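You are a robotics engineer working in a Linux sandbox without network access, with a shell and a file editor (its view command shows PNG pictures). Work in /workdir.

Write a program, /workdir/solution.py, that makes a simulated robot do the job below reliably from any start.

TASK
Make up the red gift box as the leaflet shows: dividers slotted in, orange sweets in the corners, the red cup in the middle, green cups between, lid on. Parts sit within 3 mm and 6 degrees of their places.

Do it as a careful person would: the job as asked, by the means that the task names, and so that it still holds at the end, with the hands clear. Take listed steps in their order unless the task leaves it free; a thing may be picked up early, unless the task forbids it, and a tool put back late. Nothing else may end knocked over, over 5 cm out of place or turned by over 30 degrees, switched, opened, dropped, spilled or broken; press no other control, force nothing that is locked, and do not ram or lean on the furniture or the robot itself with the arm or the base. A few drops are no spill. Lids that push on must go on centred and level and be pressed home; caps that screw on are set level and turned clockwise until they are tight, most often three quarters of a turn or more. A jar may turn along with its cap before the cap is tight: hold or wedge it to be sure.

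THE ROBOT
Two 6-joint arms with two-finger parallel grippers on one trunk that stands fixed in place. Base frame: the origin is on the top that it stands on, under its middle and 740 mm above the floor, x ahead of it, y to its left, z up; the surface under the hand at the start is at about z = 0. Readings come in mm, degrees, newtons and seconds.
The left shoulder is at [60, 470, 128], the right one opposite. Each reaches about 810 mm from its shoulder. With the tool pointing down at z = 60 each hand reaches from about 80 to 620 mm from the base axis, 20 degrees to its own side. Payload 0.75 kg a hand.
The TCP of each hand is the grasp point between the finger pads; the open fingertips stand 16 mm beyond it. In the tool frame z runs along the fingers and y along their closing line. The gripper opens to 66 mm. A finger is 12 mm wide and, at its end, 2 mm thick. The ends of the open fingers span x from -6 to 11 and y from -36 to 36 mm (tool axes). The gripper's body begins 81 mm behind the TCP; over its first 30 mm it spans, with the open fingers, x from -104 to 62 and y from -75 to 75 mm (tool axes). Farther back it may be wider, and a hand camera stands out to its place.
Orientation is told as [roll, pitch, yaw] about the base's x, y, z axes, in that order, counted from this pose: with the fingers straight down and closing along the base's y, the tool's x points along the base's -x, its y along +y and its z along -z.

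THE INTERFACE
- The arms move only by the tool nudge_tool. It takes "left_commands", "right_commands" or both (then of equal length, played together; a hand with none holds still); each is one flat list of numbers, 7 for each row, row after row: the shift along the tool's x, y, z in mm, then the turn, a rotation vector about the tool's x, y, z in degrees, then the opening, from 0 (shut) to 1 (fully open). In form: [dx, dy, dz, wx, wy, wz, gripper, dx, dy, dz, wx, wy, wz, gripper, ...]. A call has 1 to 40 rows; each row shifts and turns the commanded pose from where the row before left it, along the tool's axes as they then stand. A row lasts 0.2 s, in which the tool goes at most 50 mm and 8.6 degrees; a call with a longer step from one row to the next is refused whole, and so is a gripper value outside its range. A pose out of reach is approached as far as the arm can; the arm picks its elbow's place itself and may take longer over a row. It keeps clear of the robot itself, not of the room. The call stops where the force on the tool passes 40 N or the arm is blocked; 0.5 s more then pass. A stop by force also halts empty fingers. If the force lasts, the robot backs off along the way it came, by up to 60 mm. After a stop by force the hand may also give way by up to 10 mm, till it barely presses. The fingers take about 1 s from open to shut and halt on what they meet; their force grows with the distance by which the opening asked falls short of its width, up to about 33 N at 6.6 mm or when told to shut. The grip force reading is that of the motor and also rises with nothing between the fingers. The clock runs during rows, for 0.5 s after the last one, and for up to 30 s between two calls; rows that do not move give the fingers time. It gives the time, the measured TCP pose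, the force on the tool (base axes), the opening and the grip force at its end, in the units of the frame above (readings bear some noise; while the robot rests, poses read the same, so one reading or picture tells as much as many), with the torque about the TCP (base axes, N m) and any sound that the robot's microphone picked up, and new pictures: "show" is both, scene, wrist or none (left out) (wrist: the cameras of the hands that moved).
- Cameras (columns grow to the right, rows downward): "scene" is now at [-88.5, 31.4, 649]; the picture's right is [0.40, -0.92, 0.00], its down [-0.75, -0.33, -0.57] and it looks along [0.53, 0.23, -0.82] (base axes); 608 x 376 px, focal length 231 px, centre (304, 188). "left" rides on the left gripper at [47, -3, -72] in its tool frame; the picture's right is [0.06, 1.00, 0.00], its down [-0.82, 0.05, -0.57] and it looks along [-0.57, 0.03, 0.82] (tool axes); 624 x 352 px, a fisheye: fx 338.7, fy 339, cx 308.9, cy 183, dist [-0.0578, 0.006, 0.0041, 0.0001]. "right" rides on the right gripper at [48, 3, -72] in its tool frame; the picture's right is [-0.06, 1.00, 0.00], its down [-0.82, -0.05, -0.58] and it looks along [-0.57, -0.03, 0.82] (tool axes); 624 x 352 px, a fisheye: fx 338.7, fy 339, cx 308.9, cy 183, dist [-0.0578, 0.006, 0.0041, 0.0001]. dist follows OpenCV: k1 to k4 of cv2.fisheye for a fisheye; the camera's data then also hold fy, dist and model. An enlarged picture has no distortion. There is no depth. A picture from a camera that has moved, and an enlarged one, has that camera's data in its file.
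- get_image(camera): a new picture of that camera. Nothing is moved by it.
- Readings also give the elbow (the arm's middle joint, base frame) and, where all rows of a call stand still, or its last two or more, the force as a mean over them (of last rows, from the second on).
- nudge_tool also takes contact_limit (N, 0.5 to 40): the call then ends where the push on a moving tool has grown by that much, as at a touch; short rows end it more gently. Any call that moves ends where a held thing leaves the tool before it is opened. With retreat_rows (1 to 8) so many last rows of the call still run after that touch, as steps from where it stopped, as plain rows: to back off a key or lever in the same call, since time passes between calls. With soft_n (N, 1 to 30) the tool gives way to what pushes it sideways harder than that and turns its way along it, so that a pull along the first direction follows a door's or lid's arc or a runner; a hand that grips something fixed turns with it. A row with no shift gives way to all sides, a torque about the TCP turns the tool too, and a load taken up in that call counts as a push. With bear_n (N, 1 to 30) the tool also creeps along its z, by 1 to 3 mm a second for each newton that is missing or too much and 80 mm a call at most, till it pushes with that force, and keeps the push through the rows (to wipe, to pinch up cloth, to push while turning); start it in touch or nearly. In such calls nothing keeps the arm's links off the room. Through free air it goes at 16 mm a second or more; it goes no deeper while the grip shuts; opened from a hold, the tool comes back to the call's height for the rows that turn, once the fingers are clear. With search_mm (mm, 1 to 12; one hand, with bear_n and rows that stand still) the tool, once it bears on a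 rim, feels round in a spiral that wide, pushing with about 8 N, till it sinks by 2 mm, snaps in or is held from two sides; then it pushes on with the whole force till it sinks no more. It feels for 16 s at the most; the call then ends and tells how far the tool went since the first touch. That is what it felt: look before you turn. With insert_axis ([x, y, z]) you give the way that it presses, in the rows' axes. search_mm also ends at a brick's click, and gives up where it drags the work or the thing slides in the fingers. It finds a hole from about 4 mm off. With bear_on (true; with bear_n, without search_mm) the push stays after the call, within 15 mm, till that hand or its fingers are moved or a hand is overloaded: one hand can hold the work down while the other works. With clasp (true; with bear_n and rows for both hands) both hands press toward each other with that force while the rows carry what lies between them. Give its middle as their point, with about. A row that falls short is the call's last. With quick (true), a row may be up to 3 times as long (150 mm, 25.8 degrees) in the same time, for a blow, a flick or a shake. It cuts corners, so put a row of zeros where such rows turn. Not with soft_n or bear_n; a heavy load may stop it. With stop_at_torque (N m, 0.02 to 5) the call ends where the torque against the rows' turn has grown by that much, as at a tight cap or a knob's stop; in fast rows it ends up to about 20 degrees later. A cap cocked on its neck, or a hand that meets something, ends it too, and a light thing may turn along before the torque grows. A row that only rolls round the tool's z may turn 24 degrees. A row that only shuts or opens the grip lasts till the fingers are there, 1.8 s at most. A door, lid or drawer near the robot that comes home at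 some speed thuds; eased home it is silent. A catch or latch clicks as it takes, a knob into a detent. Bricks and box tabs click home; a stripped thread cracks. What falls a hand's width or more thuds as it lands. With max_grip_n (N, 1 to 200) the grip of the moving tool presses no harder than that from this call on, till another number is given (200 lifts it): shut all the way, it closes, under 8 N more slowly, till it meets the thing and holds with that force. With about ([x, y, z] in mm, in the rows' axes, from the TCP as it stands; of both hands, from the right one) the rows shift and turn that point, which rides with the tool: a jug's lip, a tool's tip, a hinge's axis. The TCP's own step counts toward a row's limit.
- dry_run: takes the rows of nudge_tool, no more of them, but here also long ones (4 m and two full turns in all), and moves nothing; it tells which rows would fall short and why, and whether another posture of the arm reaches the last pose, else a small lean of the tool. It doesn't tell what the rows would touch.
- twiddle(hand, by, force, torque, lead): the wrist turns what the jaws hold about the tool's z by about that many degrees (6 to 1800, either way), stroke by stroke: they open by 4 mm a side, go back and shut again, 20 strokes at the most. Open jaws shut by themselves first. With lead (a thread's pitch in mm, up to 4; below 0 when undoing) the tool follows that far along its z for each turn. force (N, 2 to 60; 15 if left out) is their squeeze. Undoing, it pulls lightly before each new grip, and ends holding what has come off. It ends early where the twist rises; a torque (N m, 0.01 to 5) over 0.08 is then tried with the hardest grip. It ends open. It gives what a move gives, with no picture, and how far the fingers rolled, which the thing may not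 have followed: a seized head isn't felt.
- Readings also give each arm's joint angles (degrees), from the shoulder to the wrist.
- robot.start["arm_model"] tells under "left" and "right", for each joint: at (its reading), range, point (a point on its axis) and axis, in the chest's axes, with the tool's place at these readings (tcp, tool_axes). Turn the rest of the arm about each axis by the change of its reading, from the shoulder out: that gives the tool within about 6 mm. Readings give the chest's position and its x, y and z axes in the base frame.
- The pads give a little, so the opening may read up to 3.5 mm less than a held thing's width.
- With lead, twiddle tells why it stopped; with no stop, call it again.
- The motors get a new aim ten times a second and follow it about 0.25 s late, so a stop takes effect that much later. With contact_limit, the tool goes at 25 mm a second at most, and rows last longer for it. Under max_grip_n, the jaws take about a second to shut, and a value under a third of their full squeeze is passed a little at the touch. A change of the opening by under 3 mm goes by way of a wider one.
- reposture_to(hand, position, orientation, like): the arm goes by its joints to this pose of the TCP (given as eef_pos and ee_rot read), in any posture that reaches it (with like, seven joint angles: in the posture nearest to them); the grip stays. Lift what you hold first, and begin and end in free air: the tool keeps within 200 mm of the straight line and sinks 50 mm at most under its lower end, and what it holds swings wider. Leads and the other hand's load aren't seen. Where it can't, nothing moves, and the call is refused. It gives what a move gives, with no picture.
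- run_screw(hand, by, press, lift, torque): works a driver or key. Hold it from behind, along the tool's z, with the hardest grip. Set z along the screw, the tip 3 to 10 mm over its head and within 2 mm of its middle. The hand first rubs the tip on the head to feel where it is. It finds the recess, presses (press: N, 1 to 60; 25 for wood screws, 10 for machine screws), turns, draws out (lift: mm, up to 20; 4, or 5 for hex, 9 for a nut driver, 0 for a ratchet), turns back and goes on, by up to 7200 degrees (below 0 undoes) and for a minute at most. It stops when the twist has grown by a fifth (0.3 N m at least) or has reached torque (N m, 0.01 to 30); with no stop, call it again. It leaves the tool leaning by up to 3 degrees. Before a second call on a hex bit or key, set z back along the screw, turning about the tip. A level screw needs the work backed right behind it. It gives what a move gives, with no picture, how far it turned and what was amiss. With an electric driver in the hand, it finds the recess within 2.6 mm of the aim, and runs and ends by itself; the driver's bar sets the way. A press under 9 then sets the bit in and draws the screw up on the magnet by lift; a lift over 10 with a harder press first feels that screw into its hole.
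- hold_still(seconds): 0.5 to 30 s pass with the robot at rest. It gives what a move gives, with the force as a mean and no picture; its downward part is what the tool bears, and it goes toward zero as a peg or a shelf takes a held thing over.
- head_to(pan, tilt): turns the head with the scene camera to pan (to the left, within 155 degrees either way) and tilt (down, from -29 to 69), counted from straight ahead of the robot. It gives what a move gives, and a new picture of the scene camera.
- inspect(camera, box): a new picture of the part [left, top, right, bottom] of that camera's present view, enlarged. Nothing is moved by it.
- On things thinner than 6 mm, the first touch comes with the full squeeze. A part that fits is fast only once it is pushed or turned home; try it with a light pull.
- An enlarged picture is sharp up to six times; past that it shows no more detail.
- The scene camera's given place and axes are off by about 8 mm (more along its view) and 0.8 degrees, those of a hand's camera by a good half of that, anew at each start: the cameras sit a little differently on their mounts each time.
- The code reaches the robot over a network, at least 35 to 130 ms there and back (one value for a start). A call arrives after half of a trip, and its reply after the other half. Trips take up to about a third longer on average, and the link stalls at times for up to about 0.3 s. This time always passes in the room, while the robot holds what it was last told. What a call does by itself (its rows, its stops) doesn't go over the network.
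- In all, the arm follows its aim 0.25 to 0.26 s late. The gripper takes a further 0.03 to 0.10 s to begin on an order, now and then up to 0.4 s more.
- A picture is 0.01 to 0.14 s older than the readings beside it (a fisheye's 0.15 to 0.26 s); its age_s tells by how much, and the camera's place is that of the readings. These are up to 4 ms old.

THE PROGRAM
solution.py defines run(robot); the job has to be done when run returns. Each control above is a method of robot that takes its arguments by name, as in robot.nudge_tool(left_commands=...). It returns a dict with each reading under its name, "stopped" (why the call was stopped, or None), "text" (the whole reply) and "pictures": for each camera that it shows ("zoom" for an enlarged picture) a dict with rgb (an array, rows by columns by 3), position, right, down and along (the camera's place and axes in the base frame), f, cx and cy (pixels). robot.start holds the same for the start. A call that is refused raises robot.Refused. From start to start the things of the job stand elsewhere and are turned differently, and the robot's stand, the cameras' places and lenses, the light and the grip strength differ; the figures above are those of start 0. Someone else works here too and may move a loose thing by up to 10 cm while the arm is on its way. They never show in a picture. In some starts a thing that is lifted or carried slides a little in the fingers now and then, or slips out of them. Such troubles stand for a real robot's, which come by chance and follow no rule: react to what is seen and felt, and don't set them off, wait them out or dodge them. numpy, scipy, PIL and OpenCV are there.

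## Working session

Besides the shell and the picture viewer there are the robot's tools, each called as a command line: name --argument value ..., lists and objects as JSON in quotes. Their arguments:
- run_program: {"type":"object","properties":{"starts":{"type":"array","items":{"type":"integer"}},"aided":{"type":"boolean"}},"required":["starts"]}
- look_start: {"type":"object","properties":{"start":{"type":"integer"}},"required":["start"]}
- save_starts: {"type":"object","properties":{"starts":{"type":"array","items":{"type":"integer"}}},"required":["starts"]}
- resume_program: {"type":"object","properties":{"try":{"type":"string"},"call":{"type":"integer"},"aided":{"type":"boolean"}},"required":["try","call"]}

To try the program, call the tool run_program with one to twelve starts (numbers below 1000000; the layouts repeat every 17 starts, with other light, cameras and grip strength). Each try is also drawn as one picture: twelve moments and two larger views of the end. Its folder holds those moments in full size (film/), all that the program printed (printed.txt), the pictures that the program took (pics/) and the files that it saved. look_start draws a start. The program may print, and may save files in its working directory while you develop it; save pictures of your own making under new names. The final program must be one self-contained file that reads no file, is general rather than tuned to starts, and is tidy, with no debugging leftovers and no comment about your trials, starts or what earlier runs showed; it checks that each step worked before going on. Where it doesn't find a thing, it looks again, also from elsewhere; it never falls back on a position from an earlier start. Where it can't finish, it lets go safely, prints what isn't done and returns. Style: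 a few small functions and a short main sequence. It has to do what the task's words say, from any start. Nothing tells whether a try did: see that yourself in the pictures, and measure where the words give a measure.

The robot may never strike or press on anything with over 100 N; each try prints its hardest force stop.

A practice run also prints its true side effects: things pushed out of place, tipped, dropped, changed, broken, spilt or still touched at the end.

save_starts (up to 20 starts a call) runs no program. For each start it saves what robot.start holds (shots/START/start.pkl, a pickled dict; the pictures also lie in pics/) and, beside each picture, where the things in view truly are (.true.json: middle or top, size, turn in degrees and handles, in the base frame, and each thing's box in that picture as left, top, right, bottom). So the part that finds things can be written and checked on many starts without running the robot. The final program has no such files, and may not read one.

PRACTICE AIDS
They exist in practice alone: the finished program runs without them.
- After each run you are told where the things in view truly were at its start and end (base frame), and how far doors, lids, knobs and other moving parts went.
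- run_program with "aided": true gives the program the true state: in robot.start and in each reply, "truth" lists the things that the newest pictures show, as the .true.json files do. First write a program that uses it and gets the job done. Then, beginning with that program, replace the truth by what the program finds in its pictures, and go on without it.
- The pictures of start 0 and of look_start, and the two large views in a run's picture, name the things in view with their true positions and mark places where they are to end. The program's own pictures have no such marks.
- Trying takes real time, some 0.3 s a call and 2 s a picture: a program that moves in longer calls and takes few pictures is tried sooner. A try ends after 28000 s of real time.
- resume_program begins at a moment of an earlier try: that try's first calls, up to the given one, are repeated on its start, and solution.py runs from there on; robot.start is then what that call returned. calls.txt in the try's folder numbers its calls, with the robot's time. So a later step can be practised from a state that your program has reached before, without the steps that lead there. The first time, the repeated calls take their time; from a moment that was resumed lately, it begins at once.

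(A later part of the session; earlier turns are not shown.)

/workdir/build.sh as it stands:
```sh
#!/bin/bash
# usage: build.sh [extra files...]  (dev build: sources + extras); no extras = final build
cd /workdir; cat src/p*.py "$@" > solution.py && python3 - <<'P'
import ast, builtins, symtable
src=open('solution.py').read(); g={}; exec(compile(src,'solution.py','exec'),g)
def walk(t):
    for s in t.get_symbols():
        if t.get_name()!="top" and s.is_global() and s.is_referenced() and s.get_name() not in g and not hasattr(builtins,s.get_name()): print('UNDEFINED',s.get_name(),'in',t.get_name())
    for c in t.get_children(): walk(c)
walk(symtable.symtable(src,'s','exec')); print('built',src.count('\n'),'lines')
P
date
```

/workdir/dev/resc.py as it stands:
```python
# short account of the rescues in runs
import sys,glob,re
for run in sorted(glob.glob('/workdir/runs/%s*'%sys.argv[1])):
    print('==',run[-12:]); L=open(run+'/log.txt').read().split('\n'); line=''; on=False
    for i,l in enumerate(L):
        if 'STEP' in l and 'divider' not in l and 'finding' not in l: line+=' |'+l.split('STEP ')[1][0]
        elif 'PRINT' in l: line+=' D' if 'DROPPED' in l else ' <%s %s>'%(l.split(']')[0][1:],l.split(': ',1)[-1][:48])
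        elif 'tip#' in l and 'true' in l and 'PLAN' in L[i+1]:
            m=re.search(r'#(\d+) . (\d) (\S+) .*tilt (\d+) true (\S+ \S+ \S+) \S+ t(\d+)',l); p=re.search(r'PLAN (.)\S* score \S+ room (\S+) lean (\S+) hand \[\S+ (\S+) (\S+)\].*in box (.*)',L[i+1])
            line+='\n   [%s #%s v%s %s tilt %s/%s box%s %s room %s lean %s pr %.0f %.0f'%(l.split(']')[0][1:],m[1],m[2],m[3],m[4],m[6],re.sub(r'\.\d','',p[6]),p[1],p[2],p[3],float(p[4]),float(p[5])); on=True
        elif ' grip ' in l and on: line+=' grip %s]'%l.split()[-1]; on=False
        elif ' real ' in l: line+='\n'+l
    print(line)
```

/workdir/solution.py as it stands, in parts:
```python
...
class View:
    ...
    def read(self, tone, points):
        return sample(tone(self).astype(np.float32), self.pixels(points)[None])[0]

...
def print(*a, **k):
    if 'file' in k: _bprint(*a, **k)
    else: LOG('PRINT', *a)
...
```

run_program --starts '[409,411,414,417,420,422]' --aided true

```text
start 409: the program ran to its end; ended at 1718 s after 1074 calls; force stops 0; side effects: none; picture: runs/040_start409/film.png
truly, at the start (base frame, mm): red gift box middle [340.0, 14.0, 26.0], turned -88.0 degrees; gold divider middle [208.0, 241.0, 22.0], turned -89.0 degrees; gold divider middle [244.0, 242.0, 22.0], turned -89.0 degrees; gold divider middle [280.0, 243.0, 22.0], turned -89.0 degrees; gold divider middle [316.0, 244.0, 22.0], turned -89.0 degrees; orange laddu middle [184.0, -24.0, 19.0], turned 21.0 degrees; orange laddu middle [243.0, -169.0, 23.0], turned -22.0 degrees; orange laddu middle [241.0, -232.0, 23.0], turned 2.0 degrees; orange laddu middle [316.0, -152.0, 23.0], turned -129.0 degrees; cup of fried rings middle [134.0, -251.0, 16.0], turned 30.0 degrees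; cup of fried rings middle [317.0, -298.0, 20.0], turned -35.0 degrees; cup of fried rings middle [517.0, -381.0, 16.0], turned 142.0 degrees; cup of fried rings middle [389.0, -225.0, 20.0], turned 59.0 degrees; cup of fried coils middle [390.0, -298.0, 20.0], turned 106.0 degrees; window lid middle [465.0, 238.0, 17.0], turned -92.0 degrees; divider rack middle [262.0, 243.0, 9.0], turned -89.0 degrees
truly, at the end (base frame, mm): red gift box middle [327.0, 20.0, 26.0], turned -88.0 degrees; gold divider middle [357.0, 21.0, 20.0], turned -88.0 degrees; gold divider middle [297.0, 19.0, 20.0], turned -88.0 degrees; gold divider middle [328.0, -9.0, 20.0], turned 2.0 degrees; gold divider middle [326.0, 49.0, 20.0], turned 2.0 degrees; orange laddu middle [266.0, 77.0, 25.0], turned -120.0 degrees; orange laddu middle [383.0, 81.0, 25.0], turned 154.0 degrees; orange laddu middle [271.0, -42.0, 25.0], turned -4.0 degrees; orange laddu middle [389.0, -37.0, 25.0], turned 110.0 degrees; cup of fried rings middle [387.0, 22.0, 22.0], turned -158.0 degrees; cup of fried rings middle [329.0, -40.0, 22.0], turned 22.0 degrees; cup of fried rings middle [268.0, 16.0, 22.0], turned -149.0 degrees; cup of fried rings middle [325.0, 78.0, 22.0], turned 175.0 degrees; cup of fried coils middle [327.0, 19.0, 22.0], turned 8.0 degrees; window lid middle [328.0, 20.0, 63.0], turned -88.0 degrees; brass barrel middle [335.0, -465.0, 57.0], turned -90.0 degrees

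start 411: the program ran to its end; ended at 1661 s after 1079 calls; force stops 0; side effects: none; picture: runs/040_start411/film.png
truly, at the start (base frame, mm): red gift box middle [325.0, -9.0, 26.0], turned -89.0 degrees; gold divider middle [211.0, 236.0, 22.0], turned -94.0 degrees; gold divider middle [247.0, 233.0, 22.0], turned -94.0 degrees; gold divider middle [283.0, 231.0, 22.0], turned -94.0 degrees; gold divider middle [319.0, 228.0, 22.0], turned -94.0 degrees; orange laddu middle [119.0, -24.0, 19.0], turned -166.0 degrees; orange laddu middle [285.0, -201.0, 23.0], turned 38.0 degrees; orange laddu middle [122.0, -208.0, 19.0], turned 150.0 degrees; orange laddu middle [150.0, -109.0, 19.0], turned 94.0 degrees; cup of fried rings middle [79.0, -310.0, 16.0], turned 37.0 degrees; cup of fried rings middle [281.0, -283.0, 20.0], turned -30.0 degrees; cup of fried rings middle [383.0, -175.0, 20.0], turned 11.0 degrees; cup of fried rings middle [382.0, -248.0, 20.0], turned 58.0 degrees; cup of fried coils middle [466.0, -400.0, 16.0], turned 130.0 degrees; window lid middle [519.0, 205.0, 17.0], turned -91.0 degrees; divider rack middle [265.0, 232.0, 9.0], turned -94.0 degrees
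truly, at the end (base frame, mm): red gift box middle [324.0, -12.0, 26.0], turned -90.0 degrees; gold divider middle [353.0, -11.0, 20.0], turned -90.0 degrees; gold divider middle [294.0, -12.0, 20.0], turned -90.0 degrees; gold divider middle [324.0, 18.0, 20.0], turned 0.0 degrees; gold divider middle [324.0, -42.0, 20.0], turned 0.0 degrees; orange laddu middle [266.0, -71.0, 25.0], turned 157.0 degrees; orange laddu middle [382.0, 48.0, 25.0], turned 97.0 degrees; orange laddu middle [264.0, 47.0, 25.0], turned 110.0 degrees; orange laddu middle [383.0, -71.0, 25.0], turned 159.0 degrees; cup of fried rings middle [264.0, -13.0, 22.0], turned 46.0 degrees; cup of fried rings middle [384.0, -12.0, 22.0], turned 138.0 degrees; cup of fried rings middle [323.0, 47.0, 22.0], turned -122.0 degrees; cup of fried rings middle [325.0, -71.0, 22.0], turned 17.0 degrees; cup of fried coils middle [324.0, -12.0, 22.0], turned 149.0 degrees; window lid middle [324.0, -12.0, 63.0], turned -89.0 degrees; brass barrel middle [335.0, -465.0, 57.0], turned -90.0 degrees

start 414: the program ran to its end; ended at 1878 s after 1091 calls; force stops 0; side effects: none; picture: runs/040_start414/film.png
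truly, at the start (base frame, mm): red gift box middle [344.0, -2.0, 26.0], turned -87.0 degrees; gold divider middle [213.0, 224.0, 22.0], turned -85.0 degrees; gold divider middle [249.0, 228.0, 22.0], turned -85.0 degrees; gold divider middle [285.0, 231.0, 22.0], turned -85.0 degrees; gold divider middle [321.0, 234.0, 22.0], turned -85.0 degrees; orange laddu middle [92.0, -49.0, 19.0], turned -63.0 degrees; orange laddu middle [309.0, -239.0, 23.0], turned 131.0 degrees; orange laddu middle [473.0, -412.0, 19.0], turned 11.0 degrees; orange laddu middle [46.0, -256.0, 19.0], turned 163.0 degrees; cup of fried rings middle [76.0, -133.0, 16.0], turned -133.0 degrees; cup of fried rings middle [313.0, -310.0, 20.0], turned -35.0 degrees; cup of fried rings middle [278.0, -151.0, 20.0], turned -132.0 degrees; cup of fried rings middle [386.0, -237.0, 20.0], turned 59.0 degrees; cup of fried coils middle [386.0, -310.0, 20.0], turned 106.0 degrees; window lid middle [465.0, 225.0, 17.0], turned -93.0 degrees; divider rack middle [267.0, 229.0, 9.0], turned -85.0 degrees
truly, at the end (base frame, mm): red gift box middle [341.0, -3.0, 26.0], turned -87.0 degrees; gold divider middle [370.0, -1.0, 20.0], turned -87.0 degrees; gold divider middle [312.0, -3.0, 20.0], turned -87.0 degrees; gold divider middle [342.0, -32.0, 20.0], turned 2.0 degrees; gold divider middle [339.0, 27.0, 20.0], turned 3.0 degrees; orange laddu middle [402.0, -59.0, 25.0], turned -65.0 degrees; orange laddu middle [396.0, 59.0, 25.0], turned -5.0 degrees; orange laddu middle [285.0, -65.0, 25.0], turned -106.0 degrees; orange laddu middle [279.0, 53.0, 25.0], turned -120.0 degrees; cup of fried rings middle [283.0, -7.0, 22.0], turned -81.0 degrees; cup of fried rings middle [343.0, -62.0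, 22.0], turned 35.0 degrees; cup of fried rings middle [399.0, 0.0, 22.0], turned 16.0 degrees; cup of fried rings middle [339.0, 57.0, 22.0], turned 122.0 degrees; cup of fried coils middle [340.0, -2.0, 22.0], turned 4.0 degrees; window lid middle [341.0, -3.0, 63.0], turned -88.0 degrees; brass barrel middle [335.0, -465.0, 57.0], turned -90.0 degrees

start 417: the program ran to its end; ended at 1816 s after 1073 calls; force stops 0; side effects: none; picture: runs/040_start417/film.png
truly, at the start (base frame, mm): 
truly, at the end (base frame, mm): red gift box middle [259.0, 0.0, 26.0], turned -96.0 degrees; gold divider middle [289.0, -2.0, 20.0], turned -96.0 degrees; gold divider middle [230.0, 3.0, 20.0], turned -96.0 degrees; gold divider middle [262.0, 29.0, 20.0], turned -6.0 degrees; gold divider middle [256.0, -29.0, 20.0], turned -6.0 degrees; orange laddu middle [313.0, -64.0, 25.0], turned -117.0 degrees; orange laddu middle [196.0, -52.0, 25.0], turned -23.0 degrees; orange laddu middle [208.0, 64.0, 25.0], turned 1.0 degrees; orange laddu middle [323.0, 53.0, 25.0], turned -167.0 degrees; cup of fried rings middle [318.0, -5.0, 22.0], turned -19.0 degrees; cup of fried rings middle [266.0, 59.0, 22.0], turned -178.0 degrees; cup of fried rings middle [201.0, 7.0, 22.0], turned 120.0 degrees; cup of fried rings middle [254.0, -58.0, 22.0], turned -48.0 degrees; cup of fried coils middle [259.0, 0.0, 22.0], turned 85.0 degrees; window lid middle [260.0, 0.0, 63.0], turned -96.0 degrees; brass barrel middle [335.0, -465.0, 57.0], turned -90.0 degrees

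start 420: the program ran to its end; ended at 2619 s after 1423 calls; force stops 0; side effects: none; picture: runs/040_start420/film.png
truly, at the start (base frame, mm): 
truly, at the end (base frame, mm): red gift box middle [312.0, 10.0, 26.0], turned 91.0 degrees; gold divider middle [342.0, 11.0, 20.0], turned -89.0 degrees; gold divider middle [283.0, 10.0, 20.0], turned -89.0 degrees; gold divider middle [312.0, 40.0, 20.0], turned 1.0 degrees; gold divider middle [313.0, -19.0, 20.0], turned 1.0 degrees; orange laddu middle [369.0, 70.0, 25.0], turned 4.0 degrees; orange laddu middle [372.0, -49.0, 25.0], turned 29.0 degrees; orange laddu middle [255.0, -49.0, 25.0], turned 46.0 degrees; orange laddu middle [254.0, 69.0, 25.0], turned 163.0 degrees; cup of fried rings middle [252.0, 10.0, 22.0], turned -95.0 degrees; cup of fried rings middle [371.0, 11.0, 22.0], turned -27.0 degrees; cup of fried rings middle [310.0, 70.0, 22.0], turned 80.0 degrees; cup of fried rings middle [313.0, -50.0, 22.0], turned 82.0 degrees; cup of fried coils middle [312.0, 10.0, 22.0], turned -122.0 degrees; window lid middle [313.0, 12.0, 63.0], turned -89.0 degrees; brass barrel middle [335.0, -465.0, 57.0], turned -90.0 degrees

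start 422: the program ran to its end; ended at 1709 s after 1048 calls; force stops 0; side effects: none; picture: runs/040_start422/film.png
truly, at the start (base frame, mm): red gift box middle [310.0, 51.0, 26.0], turned -85.0 degrees; gold divider middle [136.0, 264.0, 22.0], turned -88.0 degrees; gold divider middle [172.0, 265.0, 22.0], turned -88.0 degrees; gold divider middle [208.0, 266.0, 22.0], turned -88.0 degrees; gold divider middle [244.0, 267.0, 22.0], turned -88.0 degrees; orange laddu middle [128.0, 56.0, 19.0], turned -177.0 degrees; orange laddu middle [85.0, -84.0, 19.0], turned -104.0 degrees; orange laddu middle [88.0, -262.0, 19.0], turned 77.0 degrees; orange laddu middle [340.0, -138.0, 23.0], turned -128.0 degrees; cup of fried rings middle [340.0, -243.0, 20.0], turned -43.0 degrees; cup of fried rings middle [268.0, -198.0, 20.0], turned -61.0 degrees; cup of fried rings middle [413.0, -136.0, 20.0], turned 13.0 degrees; cup of fried rings middle [414.0, -209.0, 20.0], turned 60.0 degrees; cup of fried coils middle [415.0, -282.0, 20.0], turned 107.0 degrees; window lid middle [473.0, 285.0, 17.0], turned -95.0 degrees; square steel tray middle [341.0, -210.0, 6.0], turned -89.0 degrees
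truly, at the end (base frame, mm): red gift box middle [311.0, 50.0, 26.0], turned -84.0 degrees; gold divider middle [341.0, 53.0, 20.0], turned -84.0 degrees; gold divider middle [282.0, 47.0, 20.0], turned -84.0 degrees; gold divider middle [308.0, 80.0, 20.0], turned 6.0 degrees; gold divider middle [315.0, 20.0, 20.0], turned 6.0 degrees; orange laddu middle [363.0, 115.0, 25.0], turned 11.0 degrees; orange laddu middle [260.0, -16.0, 25.0], turned 75.0 degrees; orange laddu middle [246.0, 103.0, 25.0], turned -178.0 degrees; orange laddu middle [377.0, -2.0, 25.0], turned 99.0 degrees; cup of fried rings middle [304.0, 110.0, 22.0], turned 69.0 degrees; cup of fried rings middle [370.0, 56.0, 22.0], turned 105.0 degrees; cup of fried rings middle [317.0, -10.0, 22.0], turned 5.0 degrees; cup of fried rings middle [254.0, 44.0, 22.0], turned -142.0 degrees; cup of fried coils middle [312.0, 49.0, 22.0], turned -54.0 degrees; window lid middle [312.0, 49.0, 63.0], turned -84.0 degrees; brass barrel middle [335.0, -415.0, 57.0], turned -90.0 degrees
```

```bash
cd /workdir; python dev/score.py 040 | grep -v "DROPPED\|thud"; python dev/resc.py '040_start420' | cut -c1-200; python dev/t82.py '040*' | tail -8; cp -r src dev/src_040
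```

```text
040_start409 OK  div 0.5 coi 1.0 rin 1.9 lad 1.3 lid 1.1 1074
     [525] orange sweet: the orange sweet does not stand where it was seen
     [544] orange sweet: stopped in row 11 (right hand): the held thing left the tool
     [769] orange sweet: stopped in row 4 (left hand): the held thing left the tool
040_start411 OK  div 1.1 coi 0.0 rin 1.4 lad 1.4 lid 0.5 1079
     [892] orange sweet: the orange sweet does not stand where it was seen
040_start414 OK  div 1.6 coi 1.4 rin 1.5 lad 1.0 lid 0.5 1091
040_start417 OK  div 1.3 coi 0.0 rin 1.3 lad 1.9 lid 1.1 1073
040_start420 OK  div 0.7 coi 0.0 rin 1.4 lad 2.3 lid 2.3 1423
     [305] green cup: stopped in row 11 (right hand): the held thing left the tool
     [756] orange sweet: stopped in row 5 (left hand): the held thing left the tool
     [973] orange sweet: stopped in row 6 (left hand): the held thing left the tool
     [1053] orange sweet: stopped in row 9 (left hand): the held thing left the tool
040_start422 OK  div 1.1 coi 1.4 rin 1.7 lad 1.9 lid 1.5 1048
     [569] orange sweet: stopped in row 9 (left hand): the held thing left the tool
     [989] lid: stopped in row 2 (left hand): the held thing left the tool
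== 040_start420
 |r |g <305 stopped in row 11 (right hand): the held thing l> |g |g |g D
   [438 #472 v4 0.63 tilt 91/83 box[-56 46 26] l room 6.8 lean -113 pr 1 -2 grip 32.1]
   [474 #520 v4 0.69 tilt 84/83 box[-226 -145 19] r room 21.1 lean 49 pr -35 4 grip 40.4] |o D
   [560 #591 v4 0.94 tilt 10/0 box[29 -20 51] r room 11.8 lean -7 pr -7 10 grip 38.9] |o D
   [651 #658 v4 0.95 tilt 10/0 box[-30 -21 53] l room 14.0 lean -1 pr -3 10 grip 40.1] |o D
   [737 #721 v4 0.71 tilt 128/121 box[-64 -63 26] l room 1.0 lean -132 pr 4 -22 grip 39.5] <756 stopped in row 5 (left hand): the held thing lef>
   [779 #763 v4 0.74 tilt 130/121 box[-66 -61 26] r room -0.4 lean 122 pr -16 24 grip 38.7]
   [824 #806 v4 0.71 tilt 129/120 box[-61 -65 26] l room -0.2 lean -131 pr 0 -19 grip 38.7]
   [867 #849 v4 0.89 tilt 87/78 box[-203 -171 20] r room 18.8 lean 62 pr -25 2 grip 41.0] |o D
   [954 #912 v4 0.72 tilt 125/120 box[-66 -66 26] l room -1.1 lean -129 pr 7 -26 grip 38.7] <973 stopped in row 6 (left hand): the held thing lef>
   [997 #951 v4 0.70 tilt 149/149 box[-64 -66 26] l room -1.0 lean 162 pr 3 24 grip 39.8]
   [1037 #991 v4 0.75 tilt 163/148 box[-61 -66 28] l room 0.1 lean -147 pr 32 -11 grip 40.0] <1053 stopped in row 9 (left hand): the held thing lef>
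   [1076 #1033 v4 0.70 tilt 156/150 box[-50 -63 27] l room 0.2 lean 175 pr -17 13 grip 39.3]
   [1119 #1072 v4 0.77 tilt 162/149 box[-53 -63 29] r room 0.1 lean -169 pr 24 -12 grip 39.3]
   [1163 #1112 v4 0.80 tilt 125/121 box[-227 114 20] l room 15.4 lean 112 pr -14 -15 grip 39.9]
   [1196 #1150 v3 0.72 tilt 124/121 box[-224 37 20] r room 16.7 lean 124 pr -2 16 grip 40.5]
   [1237 #1191 v4 0.91 tilt 87/78 box[-162 -177 20] r room 19.1 lean 61 pr -26 6 grip 40.7] |l |l |l |l |l |l |l |l |l |l |h
[1423] real 3046 cpu 934
1 040 409 box [324  21] lid [460 241] BL [505  97] BR [ 519 -318] w416 gy 47 gx 84 mm 0 0 0 0 0 0 0 0 0 0 0 0 0 0 0 0 0 0 0 0 0 0 0 0 0 0 0 0 0 0
3 040 411 box [311   5] lid [504 224] BL [491 104] BR [ 501 -310] w415 gy 24 gx 84 mm 0 0 0 0 0 0 0 0 0 0 0 0 0 0 0 0 0 0 0 0 0 0 0 0 0 0 0 0 0 0
6 040 414 box [332  -2] lid [459 225] BL [485  55] BR [ 501 -362] w418 gy 73 gx 57 mm 0 0 0 0 0 0 0 0 0 0 0 0 0 0 0 0 0 0 0 0 0 0 0 0 0 0 0 0 0 0 0
9 040 417 box [268  -6] lid [516 217] BL [511  73] BR [ 506 -350] w423 gy 48 gx 146 mm 0 0 0 0 0 0 0 0 0 0 0 0 0 0 0 0 0 0 0 0 0 0 0 0 0 0 0 0 0 0
12 040 420 box [322   4] lid [496 228] BL [473 -14] BR [ 475 -432] w418 gy 147 gx 54 mm 0 0 0 0 0 0 0 0 0 0 0 0 0 0 0 0 0 0 0 0 0 0 0 0 0 0 0 0 0 0 0 0 0 0 0 0 0 0 0 0 0
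14 040 422 box [304  37] lid [465 274] BL [487  58] BR [ 491 -359] w418 gy 120 gx 86 mm 0 0 0 0 0 0 0 0 0 0 0 0 0 0 0 0 0 0 0 0 0 0 0 0 0 0 0 0 0 0 0
```

```bash
cd /workdir && grep -h LEAFLET runs/0[34]*/log.txt | awk '{print $3}' | sort -n | head -8 | tr '\n' ' '; ./build.sh; python - <<'E'
import ast,re,collections
s=open('/workdir/solution.py').read(); t=ast.parse(s)
names=[]
for n in ast.walk(t):
    if isinstance(n,(ast.FunctionDef,ast.ClassDef)): names.append(n.name)
for n in t.body:
    if isinstance(n,ast.Assign):
        names+=[x.id for x in ast.walk(n.targets[0]) if isinstance(x,ast.Name)]
print('unused',[n for n in set(names) if len(re.findall(r'\b'+n+r'\b',s))<2])
L=sorted(((n.end_lineno-n.lineno+1,n.name) for n in ast.walk(t) if isinstance(n,ast.FunctionDef)),reverse=True); print(len(L),L[:10])
E
python -m pyflakes solution.py 2>&1 | head; sed -n '/^# -* sweets/,/^# -* lid/p' solution.py
```

```text
0.76 0.78 0.79 0.79 0.80 0.82 0.83 0.83 built 1579 lines
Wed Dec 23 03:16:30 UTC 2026
unused ['run']
192 [(21, 'likeness'), (20, 'fit'), (20, 'fetch_sweet'), (17, 'take_fallen'), (17, 'put_sweet'), (16, 'play'), (16, 'likely_places'), (15, 'set_in_cell'), (15, 'recover'), (15, 'fit_leaflet')]
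python3.13: No module named pyflakes
# ---------------------------------------------------------------- sweets

LEAN = 22.0
SWEET_FORCE = 10
SWEET_CLEARANCE = 60.0
WIDE = 56.0
UPRIGHT = (0.01, 0.01, 0.01)
FINGER_POINTS = np.array([(x * (5 + 0.3 * up), y * (3 + 0.5 * up), up)
                          for up in (0, 4, 8, 13, 20, 30, 40, 50, 60) for x in (-1, 1) for y in (-1, 1)])
BODY_EDGES = [(104, 35, 97), (65, 35, 97), (30, 75, 97), (0, 75, 82), (-30, 75, 97), (-62, 15, 82),
              (104, 35, 115), (104, 35, 135), (104, 35, 160), (0, 40, 240)]
BODY_POINTS = np.array([(x, y * half_width, z) for y in (-1, -0.5, 0, 0.5, 1) for x, half_width, z in BODY_EDGES])

FILLING_ORDER = [(RED_CUP, 0, 0), (GREEN_CUP, 1, 0), (GREEN_CUP, 0, 1), (GREEN_CUP, 0, -1), (GREEN_CUP, -1, 0),
                 (LADDU, 1, 1), (LADDU, 1, -1), (LADDU, -1, 1), (LADDU, -1, -1)]

Grasp = namedtuple("Grasp", "score arm sweet hold opening", defaults=[-np.inf, None, None, None, WIDE])


def best_of(grasps):
    return max([Grasp(), *grasps], key=lambda grasp: grasp.score)


def sweet_hold(kind, yaw, lean):
    """The hand's pose on a sweet that stands at the origin."""
    if kind is LADDU:
        return pose((0, 0, 19.5), yaw, lean) @ pose((-2, 0, 0))
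    return pose((0, 0, 23), yaw, lean)


def loose_sweets(bench, views):
    """The kind and pose of each sweet that stands outside the box, but for places where grasps have failed twice."""
    for frame in likely_places(views, ANY_SWEET, 2, 45):
        view = central_view(views, frame[:3, 3])
        kind = kind_of_sweet(view, frame)
        if kind and bench.is_outside(frame[:3, 3]):
            found = fit([view], kind, frame, (8, 8, 1, *UPRIGHT), 10)
            outlined = found.share > (0.48 if kind is LADDU else 0.3)
            if outlined and stands_upright(view, kind, found) and bench.failures_at(found.frame) < 2:
                yield kind, found.frame


def free_spots(views):
    """Bare places on the worktop between the robot and the box."""
    for spot in grid(range(90, 200, 25), range(-180, 151, 30), [0]).reshape(-1, 3):
        view = central_view(views, spot)
        if view.shows(spot) and view.part(wood, spot, 35) > 0.985:
            yield pose(spot)


def take_stock(bench, views):
    bench.first_views = bench.first_views or views
    bench.sweets = list(loose_sweets(bench, views))
    bench.sweets += [(kind, bench.box @ cell_at(x, y)) for (x, y), kind in bench.placed.items()]
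    bench.spots = list(free_spots(views))
    bench.tall = [place for place in tall_things(views) if bench.is_outside(place)
                  and all(distance(pose(place), sweet) > 40 for _, sweet in bench.sweets)]


def cell_at(x, y):
    return pose((x * CELL_PITCH, y * CELL_PITCH, FLOOR_Z))


def cell_under(bench, sweet):
    return cell_at(*np.round(middle_of(inv(bench.box) @ sweet)[:2] / CELL_PITCH).clip(-1, 1))


def room_at_box(bench, points, sweet):
    """How near these points come to the box or, for a sweet inside it, to its walls and the dividers round its cell."""
    local = carry(inv(bench.box), points)
    across, height = abs(local[:, :2]).max(1), local[:, 2]
    if bench.is_outside(middle_of(sweet)):
        return np.maximum(across - BOX_HALF, height - RIM_Z).min()
    in_cell = abs(local[:, :2] - cell_under(bench, sweet)[:2, 3]).max(1)
    return min(np.maximum(LINING_HALF - across, height - RIM_Z).min(),
               np.maximum(GROOVE - DIVIDER_HALF[1] - in_cell, height - FLOOR_Z - 2 * DIVIDER_HALF[2]).min())


def room_at_leaflet(bench, points):
    """How far these points stay in front of the leaflet's plane, less a margin. Other leaflets stand in it too."""
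    return -carry(inv(bench.leaflet @ pose(pitch=LEAFLET_LEAN)), points)[:, 0].max() - 10


def room_for(bench, hand, sweet, opening):
    """How near the hand comes to the worktop, the box, the leaflet, the robot itself, tall things and other sweets."""
    fingers, body = carry(hand, FINGER_POINTS + np.sign(FINGER_POINTS) * (0, opening / 2, 0)), carry(hand, BODY_POINTS)
    points = np.vstack([fingers, body])
    posts = np.array([(0, 0, 45, 700), *((*arm.shoulder[:2], 115, 200) for arm in bench.arms),
                      *((*place[:2], 18, 118) for place in bench.tall),
                      *((*other[:2, 3], 23, 42) for _, other in bench.sweets if other is not sweet)])[:, None]
    to_posts = np.maximum(norm(points[:, :2] - posts[..., :2], axis=2) - posts[..., 2], points[:, 2] - posts[..., 3])
    to_worktop = min(3 * fingers[:, 2].min() - 9, body[:, 2].min())
    return min(to_posts.min(), to_worktop, room_at_box(bench, points, sweet), room_at_leaflet(bench, body))


def grasp_score(bench, arm, hand, sweet, opening):
    """The room round the hand, less marks for being out beyond the work and for being like a grasp that failed."""
    if not arm.reaches(hand, raised(hand, TRAVEL_Z - 20)):
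        return -np.inf
    work = np.vstack([square(bench.box, BOX_HALF, 0), [(120, -300, 0), (120, 300, 0), (400, -250, 0)]])
    work = cv2.convexHull(work[:, :2].astype(np.float32))
    beyond = [max(0, -cv2.pointPolygonTest(work, point[:2].tolist(), True)) for point in carry(hand, BODY_POINTS)]
    repeats = sum(norm(untwist(inv(hand) @ failure)) < 40 for failure in bench.failures)
    marks = 0.1 * np.mean(beyond) + 0.01 * abs(arm.joints_for(hand)[5]) + 6 * repeats
    return min(room_for(bench, hand, sweet, opening), 14) - marks


def best_grasp(bench, arms, kind, sweets, lean):
    holds = [sweet_hold(kind, yaw, lean) for yaw in range(0, 360, 15)]
    return best_of(Grasp(grasp_score(bench, arm, sweet @ hold, sweet, WIDE), arm, sweet, hold)
                   for arm, sweet, hold in product(arms, sweets, holds))


def best_relay(bench, takers, kind, sweets):
    """A score, and the grasps with which a hand picks a sweet up and sets it down where a taker can grip it well."""
    takes, best = [best_grasp(bench, takers, kind, [spot], LEAN) for spot in bench.spots], (-np.inf, None, None)
    for arm, lean in product(bench.arms, (-11, 0, 11, 22, 33, 44)):
        pick = best_grasp(bench, [arm], kind, sweets, lean)
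        for take in takes:
            if min(pick.score, take.score) > best[0]:
                put = best_grasp(bench, [arm], kind, [take.sweet], lean)
                score = min(pick.score, put.score, take.score) + (put.score + take.score - 28 - abs(lean - LEAN)) / 10
                best = max(best, (score, pick, put), key=lambda relay: relay[0])
    return best


def grip_sweet(arm, sweet, hand, opening, widths=(34.9, 46)):
    """Grip the sweet and tell whether the fingers have it at its widest part."""
    arm.grip(opening)
    arm.settle(backed_off(hand, 20), (1.5, 1.5, 4))
    arm.settle(hand, (1.2, 1.5, 1.2))
    if arm.take(sweet, widths, SWEET_FORCE):
        arm.held[1, 3] = 0
        return True
    arm.let_go(opening - arm.gap)
    return False


def take_sweet(bench, kind, grasp):
    _, arm, sweet, hold, opening = grasp
    bench.failures.append(sweet @ hold)
    for lower in (0, 3):
        arm.go(raised(sweet @ hold, 38))
        sweet, share = fit([arm.view()], kind, sweet, (10, 10, 4, *UPRIGHT), 50)
        if share < (0.55 if kind is LADDU else 0.45):
            raise Trouble(f"the {kind.name} does not stand where it was seen")
        if grip_sweet(arm, sweet, raised(sweet @ hold, -lower), opening):
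            bench.failures.pop()
            bench.draw_in(arm, SWEET_CLEARANCE)
            return arm
    raise Trouble(f"the fingers missed the {kind.name}")


def set_down(kind, grasp):
    arm, hand = grasp.arm, grasp.sweet @ grasp.hold
    body = body_of(kind, arm.held)
    arm.go(raised(hand, 12 - carry(hand, body)[:, 2].min()))
    arm.sink(carry(arm.hand, body)[:, 2].min() + 1)
    arm.let_go()


def is_unknown(bench, view, sweet):
    """Whether this sweet neither touches a known one nor merely shows in line with it."""
    sight = unit(middle_of(sweet) - view.frame[:3, 3])
    offsets = [middle_of(sweet) - middle_of(other) for _, other in bench.sweets]
    return all(norm(offset) > 30 and norm(np.cross(sight, offset)) > 14 for offset in offsets)


def fallen_sweet(bench, kind, views):
    """The pose of what looks most like a sweet of this kind that was not there at first and is not accounted for."""
    before, best, top = dict(zip(views, bench.first_views)), None, 0.15
    changed = ANY_SWEET._replace(colour=lambda view: ramp(abs(view.rgb - before[view].rgb).max(2), 10, 40))
    in_cells = [bench.box @ cell_at(x, y) for _, x, y in FILLING_ORDER]
    on_top = [raised(bench.box @ cell_at(x, y), 30) for x, y in product((-1, -0.5, 0, 0.5, 1), repeat=2)]
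    for frame in [*in_cells, *on_top, *likely_places(views, changed, 4, 8 + 2 * len(bench.placed))]:
        view = central_view(views, frame[:3, 3])
        if is_unknown(bench, view, frame):
            sweet, share = fit_tipped([view], kind, frame, (18, 18, 4), 180)
            gain = share - max(0.1, likeness(before[view], kind, frame)(sweet))
            gain -= 0.05 * bench.failures_at(pose(middle_of(sweet))) + 0.002 * frame[2, 3]
            if gain > top and is_unknown(bench, view, sweet):
                best, top = sweet, gain
    return best


def weighed_grasp(bench, arm, kind, sweet, yaw, pitch, roll, depth):
    """This grasp on a fallen sweet, marked for room, for being square on and deep, and for turning it upright."""
    turn = pose(middle_of(sweet), yaw, pitch, roll)
    body, endwise = body_of(kind, inv(turn) @ sweet), abs(turn[:3, 1] @ sweet[:3, 2])
    give = 7 if endwise > 0.97 and kind is not LADDU else 1
    touched = [body[across > across.max() - give] for across in (body[:, 1], -body[:, 1])]
    first, second = (spot.mean(0) for spot in touched)
    hand = turn @ pose((*(first + second)[:2] / 2, min(spot[:, 2].max() for spot in touched) - 4 - depth))
    opening, to_turn = np.ptp(body[:, 1]) + 3, np.degrees(np.arccos(hand[:3, 2] @ sweet[:3, 2]))
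    score = grasp_score(bench, arm, hand, sweet, opening) + 2 * min(0, room_for(bench, hand, sweet, opening))
    score -= 0.3 * norm((first - second)[::2]) + min(6, 18 * endwise) + 0.05 * abs(roll)
    score += min(0.6 * depth, 2.1 * depth) - 0.1 * max(0, to_turn - 50)
    return Grasp(max(score, -100), arm, sweet, inv(sweet) @ hand, opening)


def tipped_grasp(bench, arms, kind, sweet):
    """The best grasp on a fallen sweet, sought from each of its four sides."""
    def best_from(arm, yaw):
        def weigh(trial):
            return weighed_grasp(bench, arm, kind, sweet, yaw + trial[0], *trial[1:])

        return weigh(search(lambda trial: weigh(trial).score, (45, 50, 30, 7), 30)[1])

    heading = np.degrees(np.arctan2(sweet[1, 2], sweet[0, 2]))
    return best_of(best_from(arm, heading + turn) for arm in arms for turn in (0, 90, 180, 270))


def views_round(bench, arm, sweet, yaw):
    """Close pictures of a sweet: the scene camera's, then this hand's from both sides and from this direction."""
    views = [bench.view(square(pose(middle_of(sweet)), 55, 0))]
    for turn in (-90, 90, 0):
        for lean in (LEAN, 0, -LEAN):
            post = pose(middle_of(sweet), yaw + turn, lean) @ pose((-35, 0, 95))
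            if arm.reaches(post) and room_for(bench, post, sweet, FULL_GAP) > 12:
                arm.go(post)
                bench.sight(arm)
                views.append(arm.view(middle_of(sweet), 55))
                break
    return views


def at_rest(bench, kind, sweet):
    """The sweet's pose, moved out of the worktop or, where it lies in a cell, out of that cell's floor and sides."""
    if bench.is_outside(middle_of(sweet)) or middle_of(sweet)[2] > 35:
        return raised(sweet, max(0, -body_of(kind, sweet)[:, 2].min()))
    body, half = body_of(kind, inv(bench.box @ cell_under(bench, sweet)) @ sweet), GROOVE - DIVIDER_HALF[1]
    shift = np.clip(0, (-half, -half, 0) - body.min(0), (half, half, np.inf) - body.max(0))
    return pose(bench.box[:3, :3] @ shift) @ sweet


def take_fallen(bench, kind, rough):
    """Grip a fallen sweet. Tell with which arm, and the sweet's pose."""
    _, arm, _, hold, _ = tipped_grasp(bench, bench.arms, kind, rough)
    views = views_round(bench, arm, rough, yaw_of(rough @ hold))
    sweet, share = fit_tipped(views, kind, raised(rough, 15), (25, 25, 25), 180)
    score, _, sweet, hold, opening = tipped_grasp(bench, [arm], kind, at_rest(bench, kind, sweet))
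    if share < 0.25 or score < -60:
        bench.failures.append(pose(middle_of(rough)))
        raise Trouble(f"no fallen {kind.name} can be gripped there")
    bench.failures.append(sweet @ hold)
    opening += np.clip(room_for(bench, sweet @ hold, sweet, opening), 0, 12)
    arm.grip(opening)
    arm.go(backed_off(sweet @ hold, 28))
    sweet = at_rest(bench, kind, fit_tipped([*views, arm.view()], kind, sweet, (8, 8, 8), 5).frame)
    if not grip_sweet(arm, sweet, sweet @ hold, opening, (22, 48)):
        raise Trouble(f"the fingers missed the fallen {kind.name}")
    return arm, sweet


def recover(bench, kind, sweet):
    """Set a fallen sweet on a bare spot, turned toward upright, or where that failed draw it off its cell's sides."""
    arm, sweet = take_fallen(bench, kind, sweet)
    to_middle = middle_of(bench.box @ cell_under(bench, sweet)) - middle_of(sweet)
    if bench.failures_at(arm.hand) > 1 and 5 < norm(to_middle[:2]) < 15 and abs(to_middle[2]) < 8:
        arm.settle(pose((*to_middle[:2], 3)) @ arm.hand, (1.5, 1.5, 2))
        arm.let_go(6)
    else:
        lean = np.degrees(np.arctan2(-arm.held[0, 2], arm.held[2, 2]))
        put = best_grasp(bench, [arm], kind, bench.spots, np.clip(lean, -50, 44))
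        if put.arm is None:
            raise Trouble(f"there is no bare spot for the fallen {kind.name}")
        bench.draw_in(arm, SWEET_CLEARANCE)
        set_down(kind, put)
    bench.failures.clear()


def fetch_sweet(bench, kind, takers):
    """Let a taker grip the handiest sweet of this kind and tell which, or else first put one where a taker can."""
    for number, views in enumerate(bench.surveys()):
        take_stock(bench, views)
        sweets = [frame for its_kind, frame in bench.sweets if its_kind is kind]
        if number == 0 and len(sweets) < sum(its_kind is kind for its_kind, _, _ in FILLING_ORDER):
            fallen = fallen_sweet(bench, kind, views)
            if fallen is not None:
                return recover(bench, kind, fallen)
        sweets = [frame for frame in sweets if bench.is_outside(frame[:3, 3])]
        direct = best_grasp(bench, takers, kind, sweets, LEAN)
        if sweets and direct.score < 6:
            score, pick, put = best_relay(bench, takers, kind, sweets)
            if score > direct.score + 6:
                take_sweet(bench, kind, pick)
                return set_down(kind, put)
        if direct.arm:
            return take_sweet(bench, kind, direct)
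    bench.failures.clear()
    raise Trouble(f"no {kind.name} is in sight and in reach")


def cell_hold(arm, kind, box, cell):
    """The hand's pose on a sweet in this cell: fingers on a diagonal, leaning away from the walls."""
    yaws = [yaw for yaw in (45, 135, 225, 315) if carry(pose(yaw=-yaw), cell[:3, 3])[0] <= -0.5 * norm(cell[:2, 3])]
    for skew in (0, 5, -5, 10, -10):
        holds = [sweet_hold(kind, yaw + skew, LEAN) for yaw in yaws]
        holds = [hold for hold in holds if arm.reaches(box @ cell @ hold, raised(box @ cell @ hold, TRAVEL_Z - 25))]
        if holds:
            return min(holds, key=lambda hold: abs(arm.joints_for(box @ cell @ hold)[5]))
    return None


def cell_opening(kind):
    return 42.5 if kind is LADDU else 45


def above_dividers(hand, box, kind):
    """The hand, raised so far that the opened fingers have room in a cell's corners."""
    return raised(hand, max(0, box[2, 3] + cell_opening(kind) - 14.5 - hand[2, 3]))


def see_box(bench, arm):
    """A picture from the hand's camera, and the box's pose as this hand sees it."""
    view, hand = arm.view(), arm.hand
    box, share = fit([view], DIVIDED_BOX, bench.box, (5, 5, 4, 0.7, 0.7, 1), 25)
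    if share < 0.4:
        raise Trouble("the hand does not see the box")
    arm.learn(bench.box @ inv(box) @ hand)
    view.frame = arm.hand @ arm.mount
    return view, arm.hand @ inv(hand) @ box


def offset_in_cell(view, kind, place):
    """How far from its place a sweet stands; infinite if no upright one shows there."""
    found = fit([view], kind, place, (4, 4, 1, *UPRIGHT), 25)
    if kind is LADDU:
        found = fit([view], LADDU_CASE, found.frame, (1, 1, 1, *UPRIGHT))
    return (inv(place) @ found.frame)[:2, 3] if stands_upright(view, kind, found) else np.inf


def lower_sweet(bench, arm, kind, cell, hold):
    view, box = see_box(bench, arm)
    sweet, share = fit([view], kind, arm.load, (4, 4, 3, *UPRIGHT), 25)
    if share < 0.3:
        raise Trouble(f"the {kind.name} does not sit upright in the fingers")
    hand = box @ cell @ hold
    hand[:3, 3] += (raised(box @ cell, 2) - hand @ inv(arm.hand) @ sweet)[:3, 3]
    hand = above_dividers(hand, box, kind)
    arm.settle(raised(hand, 30), (1.5, 1.5, 3))
    arm.settle(hand, (0.8, 1, 2))
    arm.let_go(max(4, cell_opening(kind) - arm.gap))


def set_in_cell(bench, arm, kind, cell):
    """Set a held sweet down in its cell, and reset it while it is a little off. Tell whether one ends in place."""
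    hold = cell_hold(arm, kind, bench.box, cell)
    arm.go(raised(bench.box @ cell @ hold, 58))
    for allowed in (2.3 if arm.held is None else 1.7, 1.7, 2, 2.3, 2.6):
        if arm.held is not None:
            lower_sweet(bench, arm, kind, cell, hold)
        view, box = see_box(bench, arm)
        off = offset_in_cell(view, kind, box @ cell)
        if not allowed < norm(off) < 6:
            return norm(off) <= allowed
        sweet = box @ cell @ pose((*off, 0))
        if grip_sweet(arm, sweet, above_dividers(sweet @ hold, box, kind), cell_opening(kind)):
            arm.lift(50)
    raise Trouble(f"the {kind.name} does not stay in the middle of its cell")


def put_sweet(bench, kind, x, y):
    """See to it that this cell holds its sweet, upright and in the middle."""
    cell = cell_at(x, y)
    bench.placed.pop((x, y), None)
    for _ in range(TRIES):
        bench.clear_hands()
        filled = bench.box_view().part(fried, carry(bench.box @ cell, (0, 0, 28)), 9) > 0.45
        takers = [arm for arm in bench.arms if cell_hold(arm, kind, bench.box, cell) is not None]
        done = filled and any(set_in_cell(bench, arm, kind, cell) for arm in takers[:1])
        if not done:
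            bench.park()
            arm = fetch_sweet(bench, kind, takers)
            done = arm and set_in_cell(bench, arm, kind, cell)
        if done:
            bench.placed[x, y] = kind
            return
    raise Trouble(f"no hand can bring the {kind.name} to its cell")


# ---------------------------------------------------------------- lid
```

```bash
cd /workdir && cp solution.py dev/solution_041.py && grep -nE "open\(|pickle|truth|LOG" solution.py; ls runs | grep -E "start5[0-9][0-9]$"; md5sum solution.py
```

```text
bf5472e6f57b60ff3b3f84ba67b2bd2f  solution.py
```

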